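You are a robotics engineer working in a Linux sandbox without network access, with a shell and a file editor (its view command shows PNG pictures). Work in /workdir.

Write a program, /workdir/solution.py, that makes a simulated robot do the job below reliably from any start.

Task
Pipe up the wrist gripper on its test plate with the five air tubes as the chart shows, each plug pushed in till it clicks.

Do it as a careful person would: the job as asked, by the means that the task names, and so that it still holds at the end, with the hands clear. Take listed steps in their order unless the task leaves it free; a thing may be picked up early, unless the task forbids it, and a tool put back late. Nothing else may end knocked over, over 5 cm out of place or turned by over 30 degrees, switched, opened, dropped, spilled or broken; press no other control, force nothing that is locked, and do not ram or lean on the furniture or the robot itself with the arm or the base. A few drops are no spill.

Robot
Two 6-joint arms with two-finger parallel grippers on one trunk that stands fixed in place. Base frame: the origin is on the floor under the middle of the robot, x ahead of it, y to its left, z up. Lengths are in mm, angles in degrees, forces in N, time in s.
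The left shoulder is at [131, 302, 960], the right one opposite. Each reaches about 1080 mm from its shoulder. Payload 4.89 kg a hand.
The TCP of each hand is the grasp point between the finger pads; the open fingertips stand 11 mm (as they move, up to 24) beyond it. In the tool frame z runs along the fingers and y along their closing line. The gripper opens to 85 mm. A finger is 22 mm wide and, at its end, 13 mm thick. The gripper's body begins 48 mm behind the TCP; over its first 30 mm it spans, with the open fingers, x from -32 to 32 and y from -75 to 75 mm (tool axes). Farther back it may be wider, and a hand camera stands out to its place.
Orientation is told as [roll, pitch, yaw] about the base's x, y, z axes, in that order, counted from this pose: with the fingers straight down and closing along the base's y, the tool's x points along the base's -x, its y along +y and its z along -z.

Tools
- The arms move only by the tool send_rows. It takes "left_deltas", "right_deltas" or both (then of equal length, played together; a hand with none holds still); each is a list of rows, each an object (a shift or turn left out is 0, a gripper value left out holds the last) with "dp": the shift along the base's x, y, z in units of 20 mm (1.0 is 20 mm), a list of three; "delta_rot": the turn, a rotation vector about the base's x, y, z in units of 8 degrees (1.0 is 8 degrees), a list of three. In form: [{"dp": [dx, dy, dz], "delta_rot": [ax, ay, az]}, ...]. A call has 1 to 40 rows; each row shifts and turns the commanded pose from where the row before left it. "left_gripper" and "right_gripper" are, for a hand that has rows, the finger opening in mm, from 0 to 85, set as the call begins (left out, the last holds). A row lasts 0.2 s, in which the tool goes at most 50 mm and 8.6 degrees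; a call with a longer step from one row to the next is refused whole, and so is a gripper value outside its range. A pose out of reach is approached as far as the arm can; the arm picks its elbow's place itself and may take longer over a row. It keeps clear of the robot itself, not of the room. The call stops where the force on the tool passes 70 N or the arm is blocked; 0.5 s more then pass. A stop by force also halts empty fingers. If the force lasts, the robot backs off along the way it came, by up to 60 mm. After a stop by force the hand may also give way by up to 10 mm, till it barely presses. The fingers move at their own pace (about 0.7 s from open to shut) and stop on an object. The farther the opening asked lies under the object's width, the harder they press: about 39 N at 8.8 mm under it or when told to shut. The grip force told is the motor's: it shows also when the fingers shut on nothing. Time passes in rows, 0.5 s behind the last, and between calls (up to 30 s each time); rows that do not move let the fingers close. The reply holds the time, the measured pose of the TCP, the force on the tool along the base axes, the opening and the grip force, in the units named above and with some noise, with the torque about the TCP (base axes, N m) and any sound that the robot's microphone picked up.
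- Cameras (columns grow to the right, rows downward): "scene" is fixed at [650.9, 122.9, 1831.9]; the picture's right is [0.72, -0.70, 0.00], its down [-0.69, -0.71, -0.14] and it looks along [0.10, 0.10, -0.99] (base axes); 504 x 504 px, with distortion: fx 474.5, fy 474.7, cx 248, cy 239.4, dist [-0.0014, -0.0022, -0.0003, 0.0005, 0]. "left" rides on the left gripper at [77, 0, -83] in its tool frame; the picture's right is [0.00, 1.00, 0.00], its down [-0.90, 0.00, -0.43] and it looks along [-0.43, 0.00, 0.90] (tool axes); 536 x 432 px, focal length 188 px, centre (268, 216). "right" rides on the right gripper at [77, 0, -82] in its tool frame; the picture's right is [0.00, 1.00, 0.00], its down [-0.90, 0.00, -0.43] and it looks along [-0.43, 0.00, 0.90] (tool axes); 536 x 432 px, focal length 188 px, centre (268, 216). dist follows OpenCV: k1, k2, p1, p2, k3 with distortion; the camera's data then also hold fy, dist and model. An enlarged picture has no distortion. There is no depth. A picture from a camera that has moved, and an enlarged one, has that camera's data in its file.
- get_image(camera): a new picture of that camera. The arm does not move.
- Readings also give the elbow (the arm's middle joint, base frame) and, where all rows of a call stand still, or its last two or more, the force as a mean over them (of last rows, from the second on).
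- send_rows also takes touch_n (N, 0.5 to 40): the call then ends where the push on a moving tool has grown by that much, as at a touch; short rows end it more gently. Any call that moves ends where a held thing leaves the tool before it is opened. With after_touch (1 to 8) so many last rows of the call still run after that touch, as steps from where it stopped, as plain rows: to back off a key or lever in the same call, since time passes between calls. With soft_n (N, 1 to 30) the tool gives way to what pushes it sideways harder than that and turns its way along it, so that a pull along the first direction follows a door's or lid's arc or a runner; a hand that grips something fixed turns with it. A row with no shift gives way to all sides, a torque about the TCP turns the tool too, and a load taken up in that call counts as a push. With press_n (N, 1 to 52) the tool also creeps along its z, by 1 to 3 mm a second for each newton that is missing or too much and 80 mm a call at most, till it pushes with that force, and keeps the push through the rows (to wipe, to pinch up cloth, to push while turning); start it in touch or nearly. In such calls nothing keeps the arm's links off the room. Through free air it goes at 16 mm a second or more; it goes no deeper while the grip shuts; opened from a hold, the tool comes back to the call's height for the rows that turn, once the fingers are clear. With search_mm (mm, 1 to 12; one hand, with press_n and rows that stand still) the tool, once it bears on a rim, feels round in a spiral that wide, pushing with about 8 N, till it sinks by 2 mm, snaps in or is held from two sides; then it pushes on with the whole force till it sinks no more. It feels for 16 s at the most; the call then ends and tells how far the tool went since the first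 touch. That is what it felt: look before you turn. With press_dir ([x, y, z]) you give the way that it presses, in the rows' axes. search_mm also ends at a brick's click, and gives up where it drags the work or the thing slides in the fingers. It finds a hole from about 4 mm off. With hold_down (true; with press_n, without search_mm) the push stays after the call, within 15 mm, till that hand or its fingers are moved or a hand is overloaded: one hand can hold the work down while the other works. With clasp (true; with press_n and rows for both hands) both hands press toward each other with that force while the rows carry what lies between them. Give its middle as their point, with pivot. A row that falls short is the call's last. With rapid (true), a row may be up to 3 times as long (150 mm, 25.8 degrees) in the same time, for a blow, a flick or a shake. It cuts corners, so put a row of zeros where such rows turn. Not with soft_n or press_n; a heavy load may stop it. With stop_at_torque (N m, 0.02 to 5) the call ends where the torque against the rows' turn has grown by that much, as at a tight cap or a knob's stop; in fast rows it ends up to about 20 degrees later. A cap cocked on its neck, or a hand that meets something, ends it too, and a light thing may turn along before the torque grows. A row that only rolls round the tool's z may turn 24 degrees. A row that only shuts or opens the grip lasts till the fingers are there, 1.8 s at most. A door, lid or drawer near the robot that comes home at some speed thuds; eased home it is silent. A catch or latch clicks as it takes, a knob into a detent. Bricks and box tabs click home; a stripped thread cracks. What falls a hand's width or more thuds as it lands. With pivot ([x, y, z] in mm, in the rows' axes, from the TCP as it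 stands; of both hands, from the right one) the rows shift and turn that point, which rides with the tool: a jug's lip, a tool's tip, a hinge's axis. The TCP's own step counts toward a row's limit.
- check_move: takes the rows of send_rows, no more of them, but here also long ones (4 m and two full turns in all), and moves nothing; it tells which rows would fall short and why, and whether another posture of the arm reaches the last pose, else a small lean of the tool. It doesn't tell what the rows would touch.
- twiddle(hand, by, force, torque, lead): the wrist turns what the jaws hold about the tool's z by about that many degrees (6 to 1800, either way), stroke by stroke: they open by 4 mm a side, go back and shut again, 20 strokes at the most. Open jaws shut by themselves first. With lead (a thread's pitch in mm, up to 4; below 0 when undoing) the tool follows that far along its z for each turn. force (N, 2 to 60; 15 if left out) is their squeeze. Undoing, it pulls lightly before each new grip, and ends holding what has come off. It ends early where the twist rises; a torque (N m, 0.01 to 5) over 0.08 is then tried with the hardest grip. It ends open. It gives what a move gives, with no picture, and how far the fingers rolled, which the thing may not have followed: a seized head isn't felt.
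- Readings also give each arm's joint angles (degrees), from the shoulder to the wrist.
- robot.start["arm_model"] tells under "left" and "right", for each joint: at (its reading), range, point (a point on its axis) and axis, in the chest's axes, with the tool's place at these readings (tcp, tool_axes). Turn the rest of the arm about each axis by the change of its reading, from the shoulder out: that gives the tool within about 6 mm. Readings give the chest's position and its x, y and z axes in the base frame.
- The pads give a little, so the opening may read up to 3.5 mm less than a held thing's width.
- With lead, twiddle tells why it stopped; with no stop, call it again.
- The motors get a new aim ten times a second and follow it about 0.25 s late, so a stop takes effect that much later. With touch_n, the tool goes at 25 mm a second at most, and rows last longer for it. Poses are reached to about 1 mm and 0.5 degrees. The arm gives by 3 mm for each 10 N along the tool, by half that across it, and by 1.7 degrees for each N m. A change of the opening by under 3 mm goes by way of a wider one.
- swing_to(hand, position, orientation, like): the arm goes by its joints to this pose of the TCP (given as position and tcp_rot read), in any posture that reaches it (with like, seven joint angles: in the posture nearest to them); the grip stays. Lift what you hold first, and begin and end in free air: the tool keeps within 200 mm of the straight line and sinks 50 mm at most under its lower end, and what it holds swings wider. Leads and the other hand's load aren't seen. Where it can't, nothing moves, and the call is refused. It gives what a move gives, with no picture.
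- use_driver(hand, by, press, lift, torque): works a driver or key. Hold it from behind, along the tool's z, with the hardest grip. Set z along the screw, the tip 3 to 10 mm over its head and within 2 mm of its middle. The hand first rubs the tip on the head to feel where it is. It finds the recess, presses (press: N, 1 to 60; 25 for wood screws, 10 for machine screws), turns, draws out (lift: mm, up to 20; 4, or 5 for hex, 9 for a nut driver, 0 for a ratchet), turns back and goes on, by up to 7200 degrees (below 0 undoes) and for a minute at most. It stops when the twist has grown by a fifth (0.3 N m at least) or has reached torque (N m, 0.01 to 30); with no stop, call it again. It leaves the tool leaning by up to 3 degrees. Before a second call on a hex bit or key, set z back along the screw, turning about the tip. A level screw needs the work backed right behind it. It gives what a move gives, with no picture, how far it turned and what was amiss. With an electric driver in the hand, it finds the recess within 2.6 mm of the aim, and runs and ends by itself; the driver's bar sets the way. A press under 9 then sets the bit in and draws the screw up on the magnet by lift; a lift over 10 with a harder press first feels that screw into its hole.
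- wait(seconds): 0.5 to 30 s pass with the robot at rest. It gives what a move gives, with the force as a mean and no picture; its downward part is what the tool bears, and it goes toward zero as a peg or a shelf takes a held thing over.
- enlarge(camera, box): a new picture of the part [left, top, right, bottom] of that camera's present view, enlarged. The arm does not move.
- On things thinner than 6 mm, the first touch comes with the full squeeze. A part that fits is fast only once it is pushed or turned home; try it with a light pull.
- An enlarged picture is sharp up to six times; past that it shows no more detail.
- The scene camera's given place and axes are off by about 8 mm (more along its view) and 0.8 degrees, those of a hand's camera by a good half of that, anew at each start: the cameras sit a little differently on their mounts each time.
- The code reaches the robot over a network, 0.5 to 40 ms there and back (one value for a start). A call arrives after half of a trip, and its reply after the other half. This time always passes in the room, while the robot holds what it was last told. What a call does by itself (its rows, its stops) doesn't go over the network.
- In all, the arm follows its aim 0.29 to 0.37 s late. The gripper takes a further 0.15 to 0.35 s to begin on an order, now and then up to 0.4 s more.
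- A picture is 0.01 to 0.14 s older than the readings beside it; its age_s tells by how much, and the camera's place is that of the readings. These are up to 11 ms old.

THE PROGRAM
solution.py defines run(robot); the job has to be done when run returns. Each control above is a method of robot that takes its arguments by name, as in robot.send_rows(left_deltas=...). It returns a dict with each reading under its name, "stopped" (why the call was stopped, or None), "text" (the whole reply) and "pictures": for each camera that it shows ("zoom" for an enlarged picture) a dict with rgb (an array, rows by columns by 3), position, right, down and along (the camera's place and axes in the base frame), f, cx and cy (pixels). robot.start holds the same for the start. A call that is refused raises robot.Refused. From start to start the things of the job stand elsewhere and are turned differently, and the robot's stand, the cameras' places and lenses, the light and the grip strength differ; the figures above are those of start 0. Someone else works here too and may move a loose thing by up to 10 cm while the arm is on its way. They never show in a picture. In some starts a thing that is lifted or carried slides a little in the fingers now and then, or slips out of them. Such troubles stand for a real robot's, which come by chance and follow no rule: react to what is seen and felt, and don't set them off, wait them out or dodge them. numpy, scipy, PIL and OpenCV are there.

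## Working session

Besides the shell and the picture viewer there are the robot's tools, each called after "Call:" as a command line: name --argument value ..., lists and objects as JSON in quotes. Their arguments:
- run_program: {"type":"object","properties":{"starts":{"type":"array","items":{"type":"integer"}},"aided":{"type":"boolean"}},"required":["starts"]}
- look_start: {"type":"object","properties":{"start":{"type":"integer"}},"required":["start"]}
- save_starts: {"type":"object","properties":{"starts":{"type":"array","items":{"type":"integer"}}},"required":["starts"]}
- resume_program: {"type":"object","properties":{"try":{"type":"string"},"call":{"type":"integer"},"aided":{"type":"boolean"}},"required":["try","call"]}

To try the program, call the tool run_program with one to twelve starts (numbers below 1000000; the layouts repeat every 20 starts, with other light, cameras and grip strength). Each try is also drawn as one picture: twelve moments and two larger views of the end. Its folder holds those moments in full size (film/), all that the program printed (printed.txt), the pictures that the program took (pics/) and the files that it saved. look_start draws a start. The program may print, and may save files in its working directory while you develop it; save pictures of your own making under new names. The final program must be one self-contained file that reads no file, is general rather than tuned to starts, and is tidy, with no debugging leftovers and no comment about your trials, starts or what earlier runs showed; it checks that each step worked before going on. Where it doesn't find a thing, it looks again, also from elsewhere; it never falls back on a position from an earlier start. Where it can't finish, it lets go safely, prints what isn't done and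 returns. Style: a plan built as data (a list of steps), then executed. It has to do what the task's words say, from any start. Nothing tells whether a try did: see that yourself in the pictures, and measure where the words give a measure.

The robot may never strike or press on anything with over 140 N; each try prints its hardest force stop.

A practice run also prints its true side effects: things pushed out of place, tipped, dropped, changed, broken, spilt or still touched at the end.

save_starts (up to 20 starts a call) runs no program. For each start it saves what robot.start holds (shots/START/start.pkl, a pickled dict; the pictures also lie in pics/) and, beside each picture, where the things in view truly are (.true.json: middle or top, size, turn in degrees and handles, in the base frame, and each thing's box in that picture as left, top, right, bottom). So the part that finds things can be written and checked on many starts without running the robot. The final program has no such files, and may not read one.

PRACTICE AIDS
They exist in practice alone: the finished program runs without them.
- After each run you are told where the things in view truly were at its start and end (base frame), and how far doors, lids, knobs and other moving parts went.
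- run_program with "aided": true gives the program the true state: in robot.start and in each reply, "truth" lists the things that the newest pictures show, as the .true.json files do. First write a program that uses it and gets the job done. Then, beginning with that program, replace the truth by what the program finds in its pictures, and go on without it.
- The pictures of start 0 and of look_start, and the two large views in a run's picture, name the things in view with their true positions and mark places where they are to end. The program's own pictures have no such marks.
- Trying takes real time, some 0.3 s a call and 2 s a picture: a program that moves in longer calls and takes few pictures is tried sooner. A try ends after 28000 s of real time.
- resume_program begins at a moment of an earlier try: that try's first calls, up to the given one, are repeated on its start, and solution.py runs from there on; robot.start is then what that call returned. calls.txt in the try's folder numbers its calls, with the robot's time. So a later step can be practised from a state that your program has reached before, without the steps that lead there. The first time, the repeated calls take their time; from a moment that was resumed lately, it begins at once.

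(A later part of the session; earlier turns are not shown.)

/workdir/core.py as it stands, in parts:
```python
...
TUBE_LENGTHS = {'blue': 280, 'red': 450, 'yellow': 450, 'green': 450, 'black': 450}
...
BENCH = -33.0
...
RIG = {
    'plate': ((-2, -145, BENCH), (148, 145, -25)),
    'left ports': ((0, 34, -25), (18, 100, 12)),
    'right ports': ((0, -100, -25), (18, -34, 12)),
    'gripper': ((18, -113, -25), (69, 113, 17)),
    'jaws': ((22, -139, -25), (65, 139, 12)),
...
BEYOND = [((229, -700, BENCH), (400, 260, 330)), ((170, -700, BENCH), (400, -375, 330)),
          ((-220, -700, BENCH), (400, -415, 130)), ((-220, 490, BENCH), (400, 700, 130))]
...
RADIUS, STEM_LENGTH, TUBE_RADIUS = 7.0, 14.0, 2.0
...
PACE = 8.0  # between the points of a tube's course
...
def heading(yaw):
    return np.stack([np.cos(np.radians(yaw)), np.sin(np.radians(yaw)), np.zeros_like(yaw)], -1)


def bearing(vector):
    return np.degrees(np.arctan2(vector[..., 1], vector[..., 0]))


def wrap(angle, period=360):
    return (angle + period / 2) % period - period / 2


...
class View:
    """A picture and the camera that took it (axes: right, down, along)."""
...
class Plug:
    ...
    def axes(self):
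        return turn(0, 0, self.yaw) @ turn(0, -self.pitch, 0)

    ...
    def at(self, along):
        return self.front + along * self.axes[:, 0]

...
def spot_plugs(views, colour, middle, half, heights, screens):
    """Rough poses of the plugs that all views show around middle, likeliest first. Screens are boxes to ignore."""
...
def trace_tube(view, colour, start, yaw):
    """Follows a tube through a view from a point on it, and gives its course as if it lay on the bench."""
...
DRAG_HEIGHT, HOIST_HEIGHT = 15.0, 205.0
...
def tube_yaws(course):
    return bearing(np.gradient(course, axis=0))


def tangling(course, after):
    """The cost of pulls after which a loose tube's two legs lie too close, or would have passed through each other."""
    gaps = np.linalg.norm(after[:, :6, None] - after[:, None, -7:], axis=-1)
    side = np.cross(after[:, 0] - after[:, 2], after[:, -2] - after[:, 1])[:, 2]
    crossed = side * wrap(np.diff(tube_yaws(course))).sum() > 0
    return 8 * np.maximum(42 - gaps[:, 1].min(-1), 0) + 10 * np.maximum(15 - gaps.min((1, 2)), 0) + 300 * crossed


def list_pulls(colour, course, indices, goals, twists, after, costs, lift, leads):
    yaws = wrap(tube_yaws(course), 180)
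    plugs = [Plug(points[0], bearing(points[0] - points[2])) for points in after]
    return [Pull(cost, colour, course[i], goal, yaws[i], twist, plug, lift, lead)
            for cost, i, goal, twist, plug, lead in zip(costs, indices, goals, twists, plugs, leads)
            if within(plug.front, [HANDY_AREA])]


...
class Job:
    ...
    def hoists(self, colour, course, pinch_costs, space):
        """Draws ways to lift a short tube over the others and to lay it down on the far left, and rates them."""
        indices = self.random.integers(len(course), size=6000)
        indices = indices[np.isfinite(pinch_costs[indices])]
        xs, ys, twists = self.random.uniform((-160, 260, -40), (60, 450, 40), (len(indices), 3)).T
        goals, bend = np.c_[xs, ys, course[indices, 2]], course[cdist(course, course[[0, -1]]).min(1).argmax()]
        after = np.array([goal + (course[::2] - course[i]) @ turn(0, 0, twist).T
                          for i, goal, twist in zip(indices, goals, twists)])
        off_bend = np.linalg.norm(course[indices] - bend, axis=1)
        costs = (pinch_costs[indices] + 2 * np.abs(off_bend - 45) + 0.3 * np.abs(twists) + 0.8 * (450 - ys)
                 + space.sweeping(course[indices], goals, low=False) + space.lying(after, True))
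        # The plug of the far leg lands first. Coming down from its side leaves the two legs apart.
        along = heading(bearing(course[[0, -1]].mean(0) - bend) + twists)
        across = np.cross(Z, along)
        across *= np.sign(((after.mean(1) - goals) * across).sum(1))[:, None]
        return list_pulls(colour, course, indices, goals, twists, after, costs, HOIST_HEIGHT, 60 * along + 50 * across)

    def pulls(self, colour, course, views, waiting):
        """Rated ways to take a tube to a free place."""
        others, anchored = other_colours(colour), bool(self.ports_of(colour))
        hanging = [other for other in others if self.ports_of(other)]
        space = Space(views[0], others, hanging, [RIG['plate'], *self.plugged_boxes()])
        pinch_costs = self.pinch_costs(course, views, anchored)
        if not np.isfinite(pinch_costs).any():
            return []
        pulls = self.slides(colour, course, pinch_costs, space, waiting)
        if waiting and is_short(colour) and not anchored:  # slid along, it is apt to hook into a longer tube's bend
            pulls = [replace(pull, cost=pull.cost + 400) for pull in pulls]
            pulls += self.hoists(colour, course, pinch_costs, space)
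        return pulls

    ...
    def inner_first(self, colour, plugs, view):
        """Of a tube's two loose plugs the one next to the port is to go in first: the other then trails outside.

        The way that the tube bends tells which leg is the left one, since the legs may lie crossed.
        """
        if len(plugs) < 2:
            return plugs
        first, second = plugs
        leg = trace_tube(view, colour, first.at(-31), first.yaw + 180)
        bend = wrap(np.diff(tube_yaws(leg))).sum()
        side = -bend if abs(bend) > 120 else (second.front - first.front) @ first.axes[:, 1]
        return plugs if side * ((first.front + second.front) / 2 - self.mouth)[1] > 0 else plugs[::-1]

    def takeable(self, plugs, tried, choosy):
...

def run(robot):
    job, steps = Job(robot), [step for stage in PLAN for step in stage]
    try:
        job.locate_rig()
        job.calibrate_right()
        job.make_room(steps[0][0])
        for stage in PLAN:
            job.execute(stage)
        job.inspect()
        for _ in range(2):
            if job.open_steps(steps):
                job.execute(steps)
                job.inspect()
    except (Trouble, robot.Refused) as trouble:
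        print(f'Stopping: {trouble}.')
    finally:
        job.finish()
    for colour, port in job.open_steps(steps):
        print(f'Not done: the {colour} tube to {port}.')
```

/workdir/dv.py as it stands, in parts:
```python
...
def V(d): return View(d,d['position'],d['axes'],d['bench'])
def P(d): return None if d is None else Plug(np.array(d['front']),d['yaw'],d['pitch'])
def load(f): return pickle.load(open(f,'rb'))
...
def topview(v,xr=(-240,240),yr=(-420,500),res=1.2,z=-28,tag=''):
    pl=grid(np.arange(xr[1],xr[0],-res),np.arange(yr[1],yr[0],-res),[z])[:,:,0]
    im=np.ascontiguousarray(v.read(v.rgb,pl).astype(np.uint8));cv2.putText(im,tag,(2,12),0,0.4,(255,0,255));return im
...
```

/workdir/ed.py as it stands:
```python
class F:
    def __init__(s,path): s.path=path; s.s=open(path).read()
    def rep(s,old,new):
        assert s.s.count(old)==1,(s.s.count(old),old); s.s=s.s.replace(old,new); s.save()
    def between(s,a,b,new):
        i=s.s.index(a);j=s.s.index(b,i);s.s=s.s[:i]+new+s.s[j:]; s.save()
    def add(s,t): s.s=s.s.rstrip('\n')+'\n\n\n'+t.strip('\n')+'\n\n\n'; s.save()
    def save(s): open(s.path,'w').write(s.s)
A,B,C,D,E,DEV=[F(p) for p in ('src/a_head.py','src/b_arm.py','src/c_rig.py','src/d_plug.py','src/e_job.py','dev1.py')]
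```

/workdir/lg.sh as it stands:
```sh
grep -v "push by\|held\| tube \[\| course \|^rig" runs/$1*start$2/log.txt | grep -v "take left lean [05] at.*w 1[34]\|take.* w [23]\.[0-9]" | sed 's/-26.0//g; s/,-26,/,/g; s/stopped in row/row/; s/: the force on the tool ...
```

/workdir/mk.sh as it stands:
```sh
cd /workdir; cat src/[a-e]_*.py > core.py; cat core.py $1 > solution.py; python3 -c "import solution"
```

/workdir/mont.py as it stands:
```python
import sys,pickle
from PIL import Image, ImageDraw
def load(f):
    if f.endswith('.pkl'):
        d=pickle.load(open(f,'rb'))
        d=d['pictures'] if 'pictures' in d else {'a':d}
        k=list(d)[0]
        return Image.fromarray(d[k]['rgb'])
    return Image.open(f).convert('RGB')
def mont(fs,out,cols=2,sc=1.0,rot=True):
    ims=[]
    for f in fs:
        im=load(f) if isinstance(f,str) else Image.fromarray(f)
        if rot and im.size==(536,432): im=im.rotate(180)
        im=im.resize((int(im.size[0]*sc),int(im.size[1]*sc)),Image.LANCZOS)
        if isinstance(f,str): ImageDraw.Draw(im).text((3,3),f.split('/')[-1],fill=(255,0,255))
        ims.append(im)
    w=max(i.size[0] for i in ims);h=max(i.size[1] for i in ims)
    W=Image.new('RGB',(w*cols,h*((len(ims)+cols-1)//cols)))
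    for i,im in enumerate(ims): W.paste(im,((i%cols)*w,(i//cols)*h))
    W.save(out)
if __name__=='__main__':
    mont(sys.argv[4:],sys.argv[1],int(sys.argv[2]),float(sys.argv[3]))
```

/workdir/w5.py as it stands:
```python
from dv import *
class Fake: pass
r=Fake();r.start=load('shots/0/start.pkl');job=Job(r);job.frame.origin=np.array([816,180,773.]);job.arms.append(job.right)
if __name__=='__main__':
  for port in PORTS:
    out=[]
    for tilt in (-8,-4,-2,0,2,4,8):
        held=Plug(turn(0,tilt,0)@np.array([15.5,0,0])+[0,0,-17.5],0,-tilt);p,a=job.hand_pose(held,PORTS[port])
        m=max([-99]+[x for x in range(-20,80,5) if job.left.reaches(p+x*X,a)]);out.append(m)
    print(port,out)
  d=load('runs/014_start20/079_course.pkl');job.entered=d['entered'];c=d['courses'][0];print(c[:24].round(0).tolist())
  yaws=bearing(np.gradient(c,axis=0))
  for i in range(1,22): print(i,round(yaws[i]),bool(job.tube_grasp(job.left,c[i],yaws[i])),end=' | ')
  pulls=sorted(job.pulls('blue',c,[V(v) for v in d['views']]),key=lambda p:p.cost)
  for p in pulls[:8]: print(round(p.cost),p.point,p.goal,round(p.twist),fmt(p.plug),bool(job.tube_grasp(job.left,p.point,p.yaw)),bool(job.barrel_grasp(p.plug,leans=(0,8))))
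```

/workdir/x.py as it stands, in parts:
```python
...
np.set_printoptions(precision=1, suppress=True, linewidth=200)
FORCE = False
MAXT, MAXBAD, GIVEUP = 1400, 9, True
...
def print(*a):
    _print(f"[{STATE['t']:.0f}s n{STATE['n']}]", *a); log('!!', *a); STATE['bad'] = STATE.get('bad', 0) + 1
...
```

View /workdir/v/a.png

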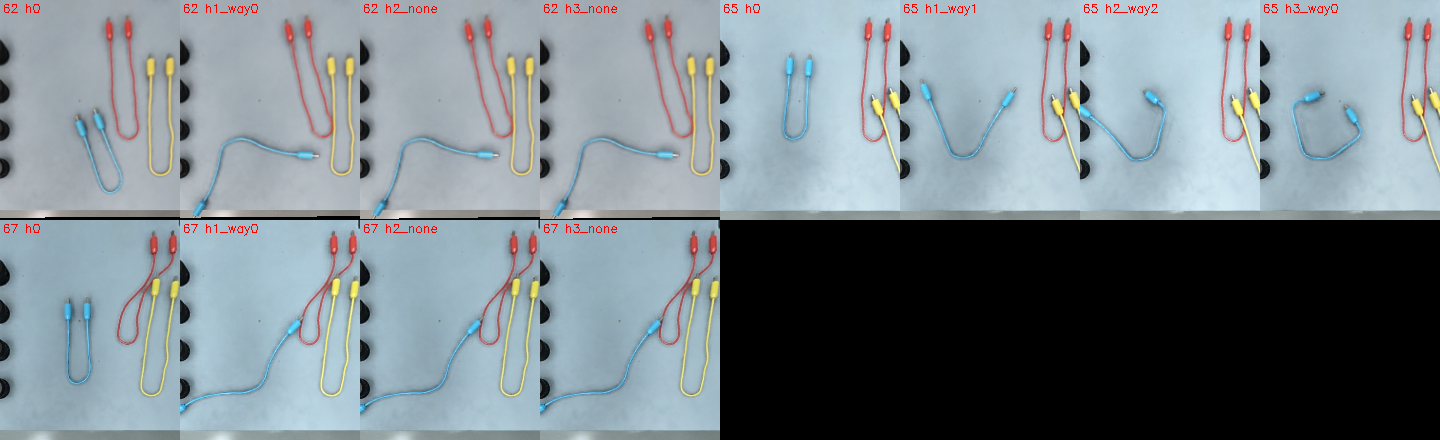

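```bash
cd /workdir; for s in 88 53 55 56 58 59 41 60 51 64 52 68; do grep -H -B4 "HOIST" runs/027_start$s/log.txt | grep -v course | cut -c15-190; done; for s in 88 55 60; do echo == $s; sh lg.sh 027 $s 130 | sed -n '/^blue AIR/,$p' | head -22; done
```

```text
88/log.txt-   7 over (120,285,-26,y0,s1.15) (122,324,-26,y0,s1.11) | true (119,325,-26,y2) (120,287,-26,y2)
88/log.txt-      covering ['blue']
88/log.txt:      pull 2091 blue left cost 57 [ 94.9 244.3 -31. ] -> [-147.5  406.5] twist -11 HOIST plug (-23,388,-29,y-4)
53/log.txt-   5 over (91,255,-26,y-30,s1.09) (108,290,-26,y-30,s1.09) | true (107,293,-26,y-26) (91,258,-26,y-26)
53/log.txt-      covering ['blue']
53/log.txt:      pull 2711 blue left cost 103 [-116.3  321.3  -31. ] -> [-11.5 408.4] twist -33 HOIST plug (106,400,-25,y-25)
55/log.txt-   4 over (195,241,-26,y-30,s1.06) (166,208,-26,y-45,s1.05) | true (189,241,-26,y-39) (166,211,-26,y-40)
55/log.txt-      covering ['blue']
55/log.txt:      pull 2565 blue left cost 130 [ 54.2 381.2 -31. ] -> [-129.6  411.7] twist 11 HOIST plug (-46,374,-27,y3)
68/log.txt-   7 over (120,286,-26,y0,s1.14) (120,323,-26,y0,s1.11) | true (118,325,-26,y2) (119,287,-26,y2)
68/log.txt-      covering ['blue']
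68/log.txt:      pull 2134 blue left cost 59 [ 96.5 245.4 -31. ] -> [-147.5  406.5] twist -11 HOIST plug (-28,389,-25,y-3)
== 88
blue AIR t 550.5 call 335
 39 over (-33,422,y15,s1.14) (-45,379,y-15,s1.12) | true (-48,379,y-19) (-37,420,-25,y13)
 40 close (-48.0,379.0,) y-19 p0.0 | true (-48.0,378.5,-26.1) y-19 p0.0 crowd 0.025
blue P t 589.4 call 361
 42 over (-8,201,y120,s1.17) | true (-9,199,-22,y122)
 pull 885 blue left cost 195 [ 2.3 164. 9. ] -> [-57.2 156.1] twist -6 plug (-79,207,y138)
 45 over (-29,203,y120,s1.15) | true (-34,202,-23,y134)
 46 close None | true (-33.6,201.7,-23.0) y134 p-38.0 
 47 over (-32,206,y120,s1.15) | true (-34,202,-23,y134)
 pull 858 blue left cost 403 [-21.5 180. 1. ] -> [-95.3 149. ] twist 7 plug (-122,171,y166)
 take left lean 0 at [-20.7 180.6 -1.4] err [ 1. -0.4 5.1] w 0.1 slack 26.0
!! Taking the blue tube: the fingers shut to 0.1 mm.
 50 over (-76,180,y150,s1.06) (-10,90,y75,s0.70) | true (-76,181,-24,y158)
 51 close (-55.8,169.0,-11.5) y-33 p29.4 | true (-62.8,175.5,-24.1) y-22 p-30.0 crowd 0.000
!! REACH left [-74.2 181.1 44.1] [-67. 183.6 71.7]
 take left lean 0 at [-74.2 181.1 -3.9] err [ 0.4 -0. 0.9] w 0.2 slack 4.8
!! Taking the blue tube: the fingers shut to 0.2 mm.
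!! REACH left [-47.3 260. 249. ] [-73.5 183.1 136.4]
 52 over (-56,204,y135,s1.05) (-9,73,y-90,s0.74) | true (-53,203,-27,y139)
 53 close (-52.7,203.9,) y131 p-16.6 | true (-53.0,203.1,-26.6) y139 p-18.0 crowd 0.000
 55 gaps {'LEFT OPEN': 1.3, 'LEFT GRIP': -0.4, 'RIGHT GRIP': -0.2, 'RIGHT OPEN': -0.0}
 56 gaps {'AIR': -0.9, 'P': -1.1, 'A': -0.2, 'B': 0.3, 'C': 0.1, 'D': -0.2}
== 55
blue AIR t 512.0 call 311
 38 over (-159,177,y-30,s1.05) (-157,205,y-60,s1.01) | true (-153,204,y-52) (-161,175,y-36)
 39 close (-161.2,175.2,) y-36 p0.0 | true (-161.3,175.4,-25.9) y-36 p0.0 crowd 0.084
blue P t 551.1 call 338
 41 over (42,185,y30,s1.07) | true (46,183,y23)
 pull 900 blue left cost 12 [-29.7 138.7 -23. ] -> [-98.8 182.3] twist 1 plug (-12,230,y31)
 44 over (-73,181,y75,s1.09) | true (-71,182,y69)
 45 over (-73,182,y75,s1.08) | true (-71,182,y69)
 46 close (-71.1,182.1,) y70 p0.0 | true (-70.9,181.6,-25.9) y69 p0.0 crowd 0.000
 48 gaps {'LEFT OPEN': -0.5, 'LEFT GRIP': -0.5, 'RIGHT GRIP': -0.2, 'RIGHT OPEN': -0.2}
 49 gaps {'AIR': -0.8, 'P': -0.7, 'A': -0.3, 'B': 0.2, 'C': -0.3, 'D': None}
== 60
blue AIR t 643.7 call 400
 50 over (16,329,y0,s1.08) (12,367,y0,s1.07) | true (10,369,y6) (14,331,y6)
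 51 close (13.6,331.1,) y6 p0.0 | true (13.7,331.3,-25.9) y6 p0.0 crowd 0.000
blue P t 684.3 call 429
 53 over (19,222,y60,s1.13) | true (20,222,-25,y58)
 54 close (20.6,222.0,) y56 p0.0 | true (20.0,222.2,-25.4) y58 p-4.0 crowd 0.001
 56 gaps {'LEFT OPEN': 0.2, 'LEFT GRIP': 0.2, 'RIGHT GRIP': 0.2, 'RIGHT OPEN': 0.5}
 57 gaps {'AIR': -0.7, 'P': -0.8, 'A': 0.3, 'B': 0.8, 'C': -0.1, 'D': None}
```

```bash
cd /workdir; cat t11.py | head -40; cat dv.py; ls runs/028_start62/pics | head -40; cat top2.py
```

```text
from w5 import *
n=0
for f in sorted(glob.glob('runs/02[57]*/*_held.pkl')):
    d=load(f);s=snagged_side(V(d['view']),P(d['est']),d['colour'])
    if s: print(f,d['colour'],s)
for f in sorted(glob.glob('runs/02[57]*/*_over.pkl')):
    d=load(f);c=d['colour'];plugs=[P(p) for p in d['ests']][:2]
    if len(plugs)<2 or c in d['entered'].values(): continue
    v=V(d['view']);first,second=plugs
    leg = trace_tube(v, c, first.at(-31), first.yaw + 180);bend=wrap(np.diff(tube_yaws(leg))).sum();side=(second.front - first.front) @ first.axes[:, 1];n+=1
    if abs(bend)<=120 or side*bend>0: print(f[5:-9],c,len(leg),round(bend),round(side))
print(n)
from core import *
import pickle,glob,sys
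from mont import mont
np.set_printoptions(precision=1,suppress=True,linewidth=200)
def V(d): return View(d,d['position'],d['axes'],d['bench'])
def P(d): return None if d is None else Plug(np.array(d['front']),d['yaw'],d['pitch'])
def load(f): return pickle.load(open(f,'rb'))
def fmt(p): return 'None' if p is None else f'({p.front[0]:.1f},{p.front[1]:.1f},{p.front[2]:.1f}) y{p.yaw:.0f} p{p.pitch:.1f}'
def topview(v,xr=(-240,240),yr=(-420,500),res=1.2,z=-28,tag=''):
    pl=grid(np.arange(xr[1],xr[0],-res),np.arange(yr[1],yr[0],-res),[z])[:,:,0]
    im=np.ascontiguousarray(v.read(v.rgb,pl).astype(np.uint8));cv2.putText(im,tag,(2,12),0,0.4,(255,0,255));return im
def draw(v,plugs,circles=(BARREL,STEM),sc=1):
    im=cv2.resize(v.rgb.astype(np.uint8),None,fx=sc,fy=sc,interpolation=cv2.INTER_CUBIC)
    for p,col in zip(plugs,[(255,0,255),(255,255,255),(0,255,0),(255,128,0)]*9):
        if p is None: continue
        for c in circles:
            for u,w in v.project(p.front+outline(v,p,c,50)[0]@p.axes.T): cv2.circle(im,(int(round((u+.5)*sc-.5)),int(round((w+.5)*sc-.5))),0,col)
    return im
if __name__=='__main__':
    ims=[]
    for f in sys.argv[2:]:
        f=glob.glob(f'runs/{sys.argv[1]}*/{int(f):03d}_*.pkl')[0];d=load(f);tag=f.split('/')[-1]+' '+d['colour']
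        if 'over' in f:
            v=V(d['view']);y=v.position[1];ims.append(topview(v,yr=(y-320,y+320),tag=tag))
        else:
            for v in d.get('views') or [d['view']]:
                im=np.ascontiguousarray(draw(V(v),[P(d.get('est'))])[::-1,::-1]);cv2.putText(im,tag,(2,12),0,0.4,(255,0,255));ims.append(im)
    mont(ims,'v/a.png',3,1,rot=False)
000_left.json
000_left.png
000_right.json
000_right.png
000_scene.json
000_scene.png
004_zoom.json
004_zoom.png
006_zoom.json
006_zoom.png
009_zoom.json
009_zoom.png
011_zoom.json
011_zoom.png
013_zoom.json
013_zoom.png
016_zoom.json
016_zoom.png
018_zoom.json
018_zoom.png
020_zoom.json
020_zoom.png
023_zoom.json
023_zoom.png
026_zoom.json
026_zoom.png
030_zoom.json
030_zoom.png
055_zoom.json
055_zoom.png
059_zoom.json
059_zoom.png
084_zoom.json
084_zoom.png
088_zoom.json
088_zoom.png
106_zoom.json
106_zoom.png
110_zoom.json
110_zoom.png
from dv import *
ims=[]
for a in sys.argv[1:]:
    r,ns=a.split(':')
    for n in ns.split(','):
        f=glob.glob(f'runs/{r.replace("/","*start")}/{int(n):03d}_*.pkl')[0];d=load(f);tag=f[5:-4]+' '+d['colour']
        if 'over' in f or 'course' in f:
            v=V(d['view'] if 'over' in f else d['views'][0]);y=v.position[1];im=topview(v,yr=(y-320,y+320),xr=(-270,230),res=1.6,tag=tag)
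            px=lambda p:(int((y+320-p[1])/1.6),int((230-p[0])/1.6))
            for p in d.get('ests',[]): cv2.circle(im,px(P(p).front),3,(255,0,255))
            for c in d.get('courses',[]):
                for q in c: cv2.circle(im,px(v.onto(q,-28)),1,(255,int(np.clip((q[2]+31)*4,0,255)),255))
            ims.append(im)
        else:
            for v in (d.get('views') or [d['view']])[-2:]:
                im=cv2.resize(np.ascontiguousarray(draw(V(v),[P(d.get('est'))])[::-1,::-1]),(400,322),interpolation=cv2.INTER_AREA);cv2.putText(im,tag,(2,12),0,0.4,(255,0,255));ims.append(im)
mont(ims,'v/a.png',4,1,rot=False)
```

```bash
cd /workdir; cat > t12.py <<'EOF'
from dv import *
import json
from PIL import Image
ims=[]
def case(v,tag):
    plugs=spot_plugs([v],'blue',(0,v.position[1]),(240,330),[BENCH+RADIUS],[*RIG.values(),*BEYOND])[:2]
    y=np.mean([p.front[1] for p in plugs]); x=np.mean([p.front[0] for p in plugs])
    im=topview(v,xr=(x-200,x+40),yr=(y-90,y+90),res=1.0,tag=tag); out=[]
    for p,col in zip(plugs,[(255,0,255),(0,128,0)]):
        leg=trace_tube(v,'blue',p.at(-31),p.yaw+180)
        for q in leg: cv2.circle(im,(int(y+90-q[1]),int(x+40-q[0])),1,col)
        out.append((len(leg),round(wrap(np.diff(tube_yaws(leg))).sum())))
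    cv2.putText(im,str(out),(2,230),0,0.35,(0,0,0)); ims.append(im)
for s,hs in ((62,[1,2,5]),(65,[1,7]),(67,[1,2,5,7]),(70,[1,2,4,5])):
    fs=[f for f in sorted(glob.glob(f'runs/028_start{s}/pics/*zoom.json')) if json.load(open(f))['position'][2]>1080 and abs(json.load(open(f))['position'][0]-656)<15]
    for h in hs:
        j=json.load(open(fs[h]));rgb=np.array(Image.open(fs[h][:-4]+'png').convert('RGB'))
        v=View(dict(j,rgb=rgb),np.array(j['position'])-(816,180,773),np.array([j[k] for k in('right','down','along')]).T,np.median(rgb[150:300,150:400].reshape(-1,3),0))
        case(v,f'{s}/{h}')
for r in ('027_start68/039','027_start88/039','027_start55/038'):
    case(V(load(glob.glob(f'runs/{r}_over.pkl')[0])['view']),r[4:])
mont(ims,'v/a.png',8,1,rot=False)
EOF
sh mk.sh; python3 t12.py
```

```text
(no output)
```

View /workdir/v/a.png

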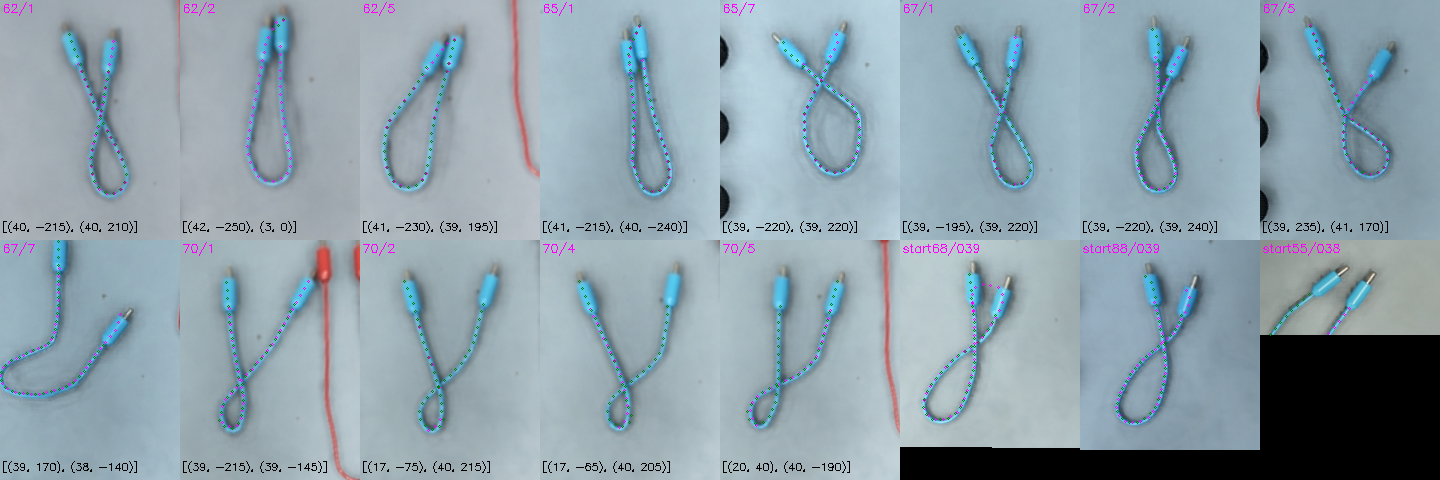

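```bash
cd /workdir; python3 - <<'EOF'
from ed import *
E.between("        # The plug of the far leg lands first.", "    def pulls(self", """        leads = 80 * heading(bearing(course[[0, -1]].mean(0) - bend) + twists)  # the plugs land first and stay there
        return list_pulls(colour, course, indices, goals, twists, after, costs, HOIST_HEIGHT, leads)

""")
E.between("        first, second = plugs\n", "        return plugs if side *", """        first, second = plugs
        legs = [trace_tube(view, colour, plug.at(-31), plug.yaw + 180) for plug in plugs]
        side = np.diff([bending(leg[:int(0.75 * TUBE_LENGTHS[colour] / PACE)]) for leg in legs])[0]
        if abs(side) < 120:
            side = (second.front - first.front) @ first.axes[:, 1]
""")
E.rep("""def tangling(course""", """def bending(course):
    \"\"\"By how much a course turns to the left in all.\"\"\"
    return wrap(np.diff(tube_yaws(course))).sum()


def tangling(course""")
E.rep("crossed = side * wrap(np.diff(tube_yaws(course))).sum() > 0", "crossed = side * bending(course) > 0")
DEV.rep("def run(robot):\n    t = time.time()\n", "def run(robot):\n    global FORCE\n    t = time.time(); FORCE = FORCE and int(robot.start['left_position'][0]) % 3 == 0\n")
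DEV.rep("FORCE = False", "FORCE = True")
EOF
sh mk.sh; cat > t11.py <<'EOF'
from w5 import *
n=0
for f in sorted(glob.glob('runs/02[57]*/*_over.pkl')):
    d=load(f);c=d['colour'];plugs=[P(p) for p in d['ests']][:2]
    if len(plugs)<2 or c in d['entered'].values(): continue
    v=V(d['view']);first,second=plugs
    legs = [trace_tube(v, c, plug.at(-31), plug.yaw + 180) for plug in plugs]
    b=[round(bending(leg[:int(0.75 * TUBE_LENGTHS[c] / PACE)])) for leg in legs];s=b[1]-b[0]
    side=(second.front - first.front) @ first.axes[:, 1];n+=1
    if abs(s)<=120 or side*s<0: print(f[5:-9],c,[len(l) for l in legs],b,round(side))
print(n)
EOF
python3 t11.py
```

```text
025_start25/005 yellow [17, 19] [-10, -20] 19
025_start25/016 red [21, 21] [20, 35] 73
025_start25/036 green [20, 22] [0, 15] 37
025_start25/045 black [24, 26] [10, 20] -116
025_start27/026 green [25, 26] [0, -35] -63
025_start28/014 yellow [18, 22] [10, 5] -50
025_start28/072 black [24, 22] [15, 15] 104
025_start28/078 blue [24, 23] [-125, -155] 17
025_start28/081 blue [24, 23] [-125, -155] 18
025_start28/084 blue [22, 24] [-155, -130] -25
025_start28/085 blue [39, 42] [205, 210] -23
025_start28/088 blue [28, 26] [-155, -175] 15
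025_start28/093 blue [14, 16] [-15, 30] -24
025_start28/094 blue [43, 42] [205, 195] 21
025_start37/004 red [24, 22] [5, 5] -37
025_start37/023 green [22, 18] [15, 0] -47
025_start38/026 green [22, 18] [-10, -10] -32
025_start39/026 green [24, 27] [0, 45] 38
025_start40/017 green [23, 24] [-20, -10] 59
025_start40/064 black [24, 23] [-15, -10] 87
025_start40/066 black [23, 23] [-20, -20] -86
025_start43/004 yellow [19, 20] [-20, -15] 58
025_start43/005 yellow [22, 22] [-10, -45] -55
025_start43/029 green [27, 24] [-40, 5] 38
025_start44/004 red [19, 17] [5, 5] -38
025_start45/005 yellow [20, 22] [-20, -20] 18
025_start45/008 yellow [19, 22] [-20, -25] 18
025_start45/012 yellow [16, 8] [-15, 0] -114
025_start45/013 yellow [24, 22] [-25, -25] 123
025_start45/016 yellow [19, 20] [-10, -25] -73
025_start45/017 yellow [19, 18] [-25, -15] 80
025_start45/024 red [21, 21] [15, 10] -94
025_start45/035 green [22, 24] [0, 5] 37
025_start48/004 yellow [17, 20] [-10, -5] 44
025_start48/015 red [24, 24] [15, 15] -115
025_start48/019 red [24, 23] [15, 10] -104
025_start48/033 green [26, 26] [-35, 0] 55
025_start48/042 black [23, 26] [25, 15] -80
027_start41/008 yellow [18, 19] [5, 10] -45
027_start41/035 green [20, 23] [-5, 5] 36
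027_start41/039 green [23, 19] [10, -10] -77
027_start41/046 black [24, 26] [-20, -5] 101
027_start51/023 yellow [17, 25] [-5, -15] 245
027_start51/026 red [16, 20] [-25, -85] -157
027_start51/030 red [14, 18] [-20, -50] -146
027_start51/034 red [11, 16] [-10, 10] -158
027_start51/060 green [24, 21] [-5, 0] 38
027_start52/006 red [25, 21] [15, 5] -37
027_start52/016 green [16, 13] [0, -10] 87
027_start53/001 yellow [19, 17] [-15, 5] 38
027_start53/002 yellow [19, 18] [-15, -5] 38
027_start53/032 green [22, 26] [0, 50] 56
027_start53/041 black [26, 26] [15, 15] -62
027_start55/008 red [58, 58] [-200, 215] -44
027_start55/032 black [21, 23] [-30, -25] 26
027_start55/038 blue [5, 8] [0, 10] 26
027_start56/005 yellow [25, 23] [0, -30] -42
027_start56/013 red [22, 21] [15, 15] -56
027_start56/026 green [23, 23] [-15, -10] 41
027_start58/013 red [17, 23] [10, -20] 151
027_start58/026 green [22, 25] [-10, 0] 34
027_start59/021 green [23, 26] [5, 25] 38
027_start60/025 green [24, 23] [-5, 5] -78
027_start60/044 black [63, 62] [-195, -175] -29
027_start64/004 red [19, 18] [5, 0] -13
027_start64/007 red [18, 19] [5, -20] -92
027_start64/035 black [22, 22] [20, 5] -98
027_start68/004 yellow [14, 17] [10, 0] -40
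027_start68/033 black [22, 20] [10, 5] 123
027_start68/039 blue [45, 39] [-225, 180] -30
027_start88/004 yellow [20, 17] [-10, -15] -46
027_start88/033 black [22, 20] [5, 25] 119
027_start88/039 blue [39, 39] [-230, 185] -38
227
```

```bash
cd /workdir; sh mk.sh dev1.py; rm -f log.txt; cp -r src src_v5
```

```text
(no output)
```

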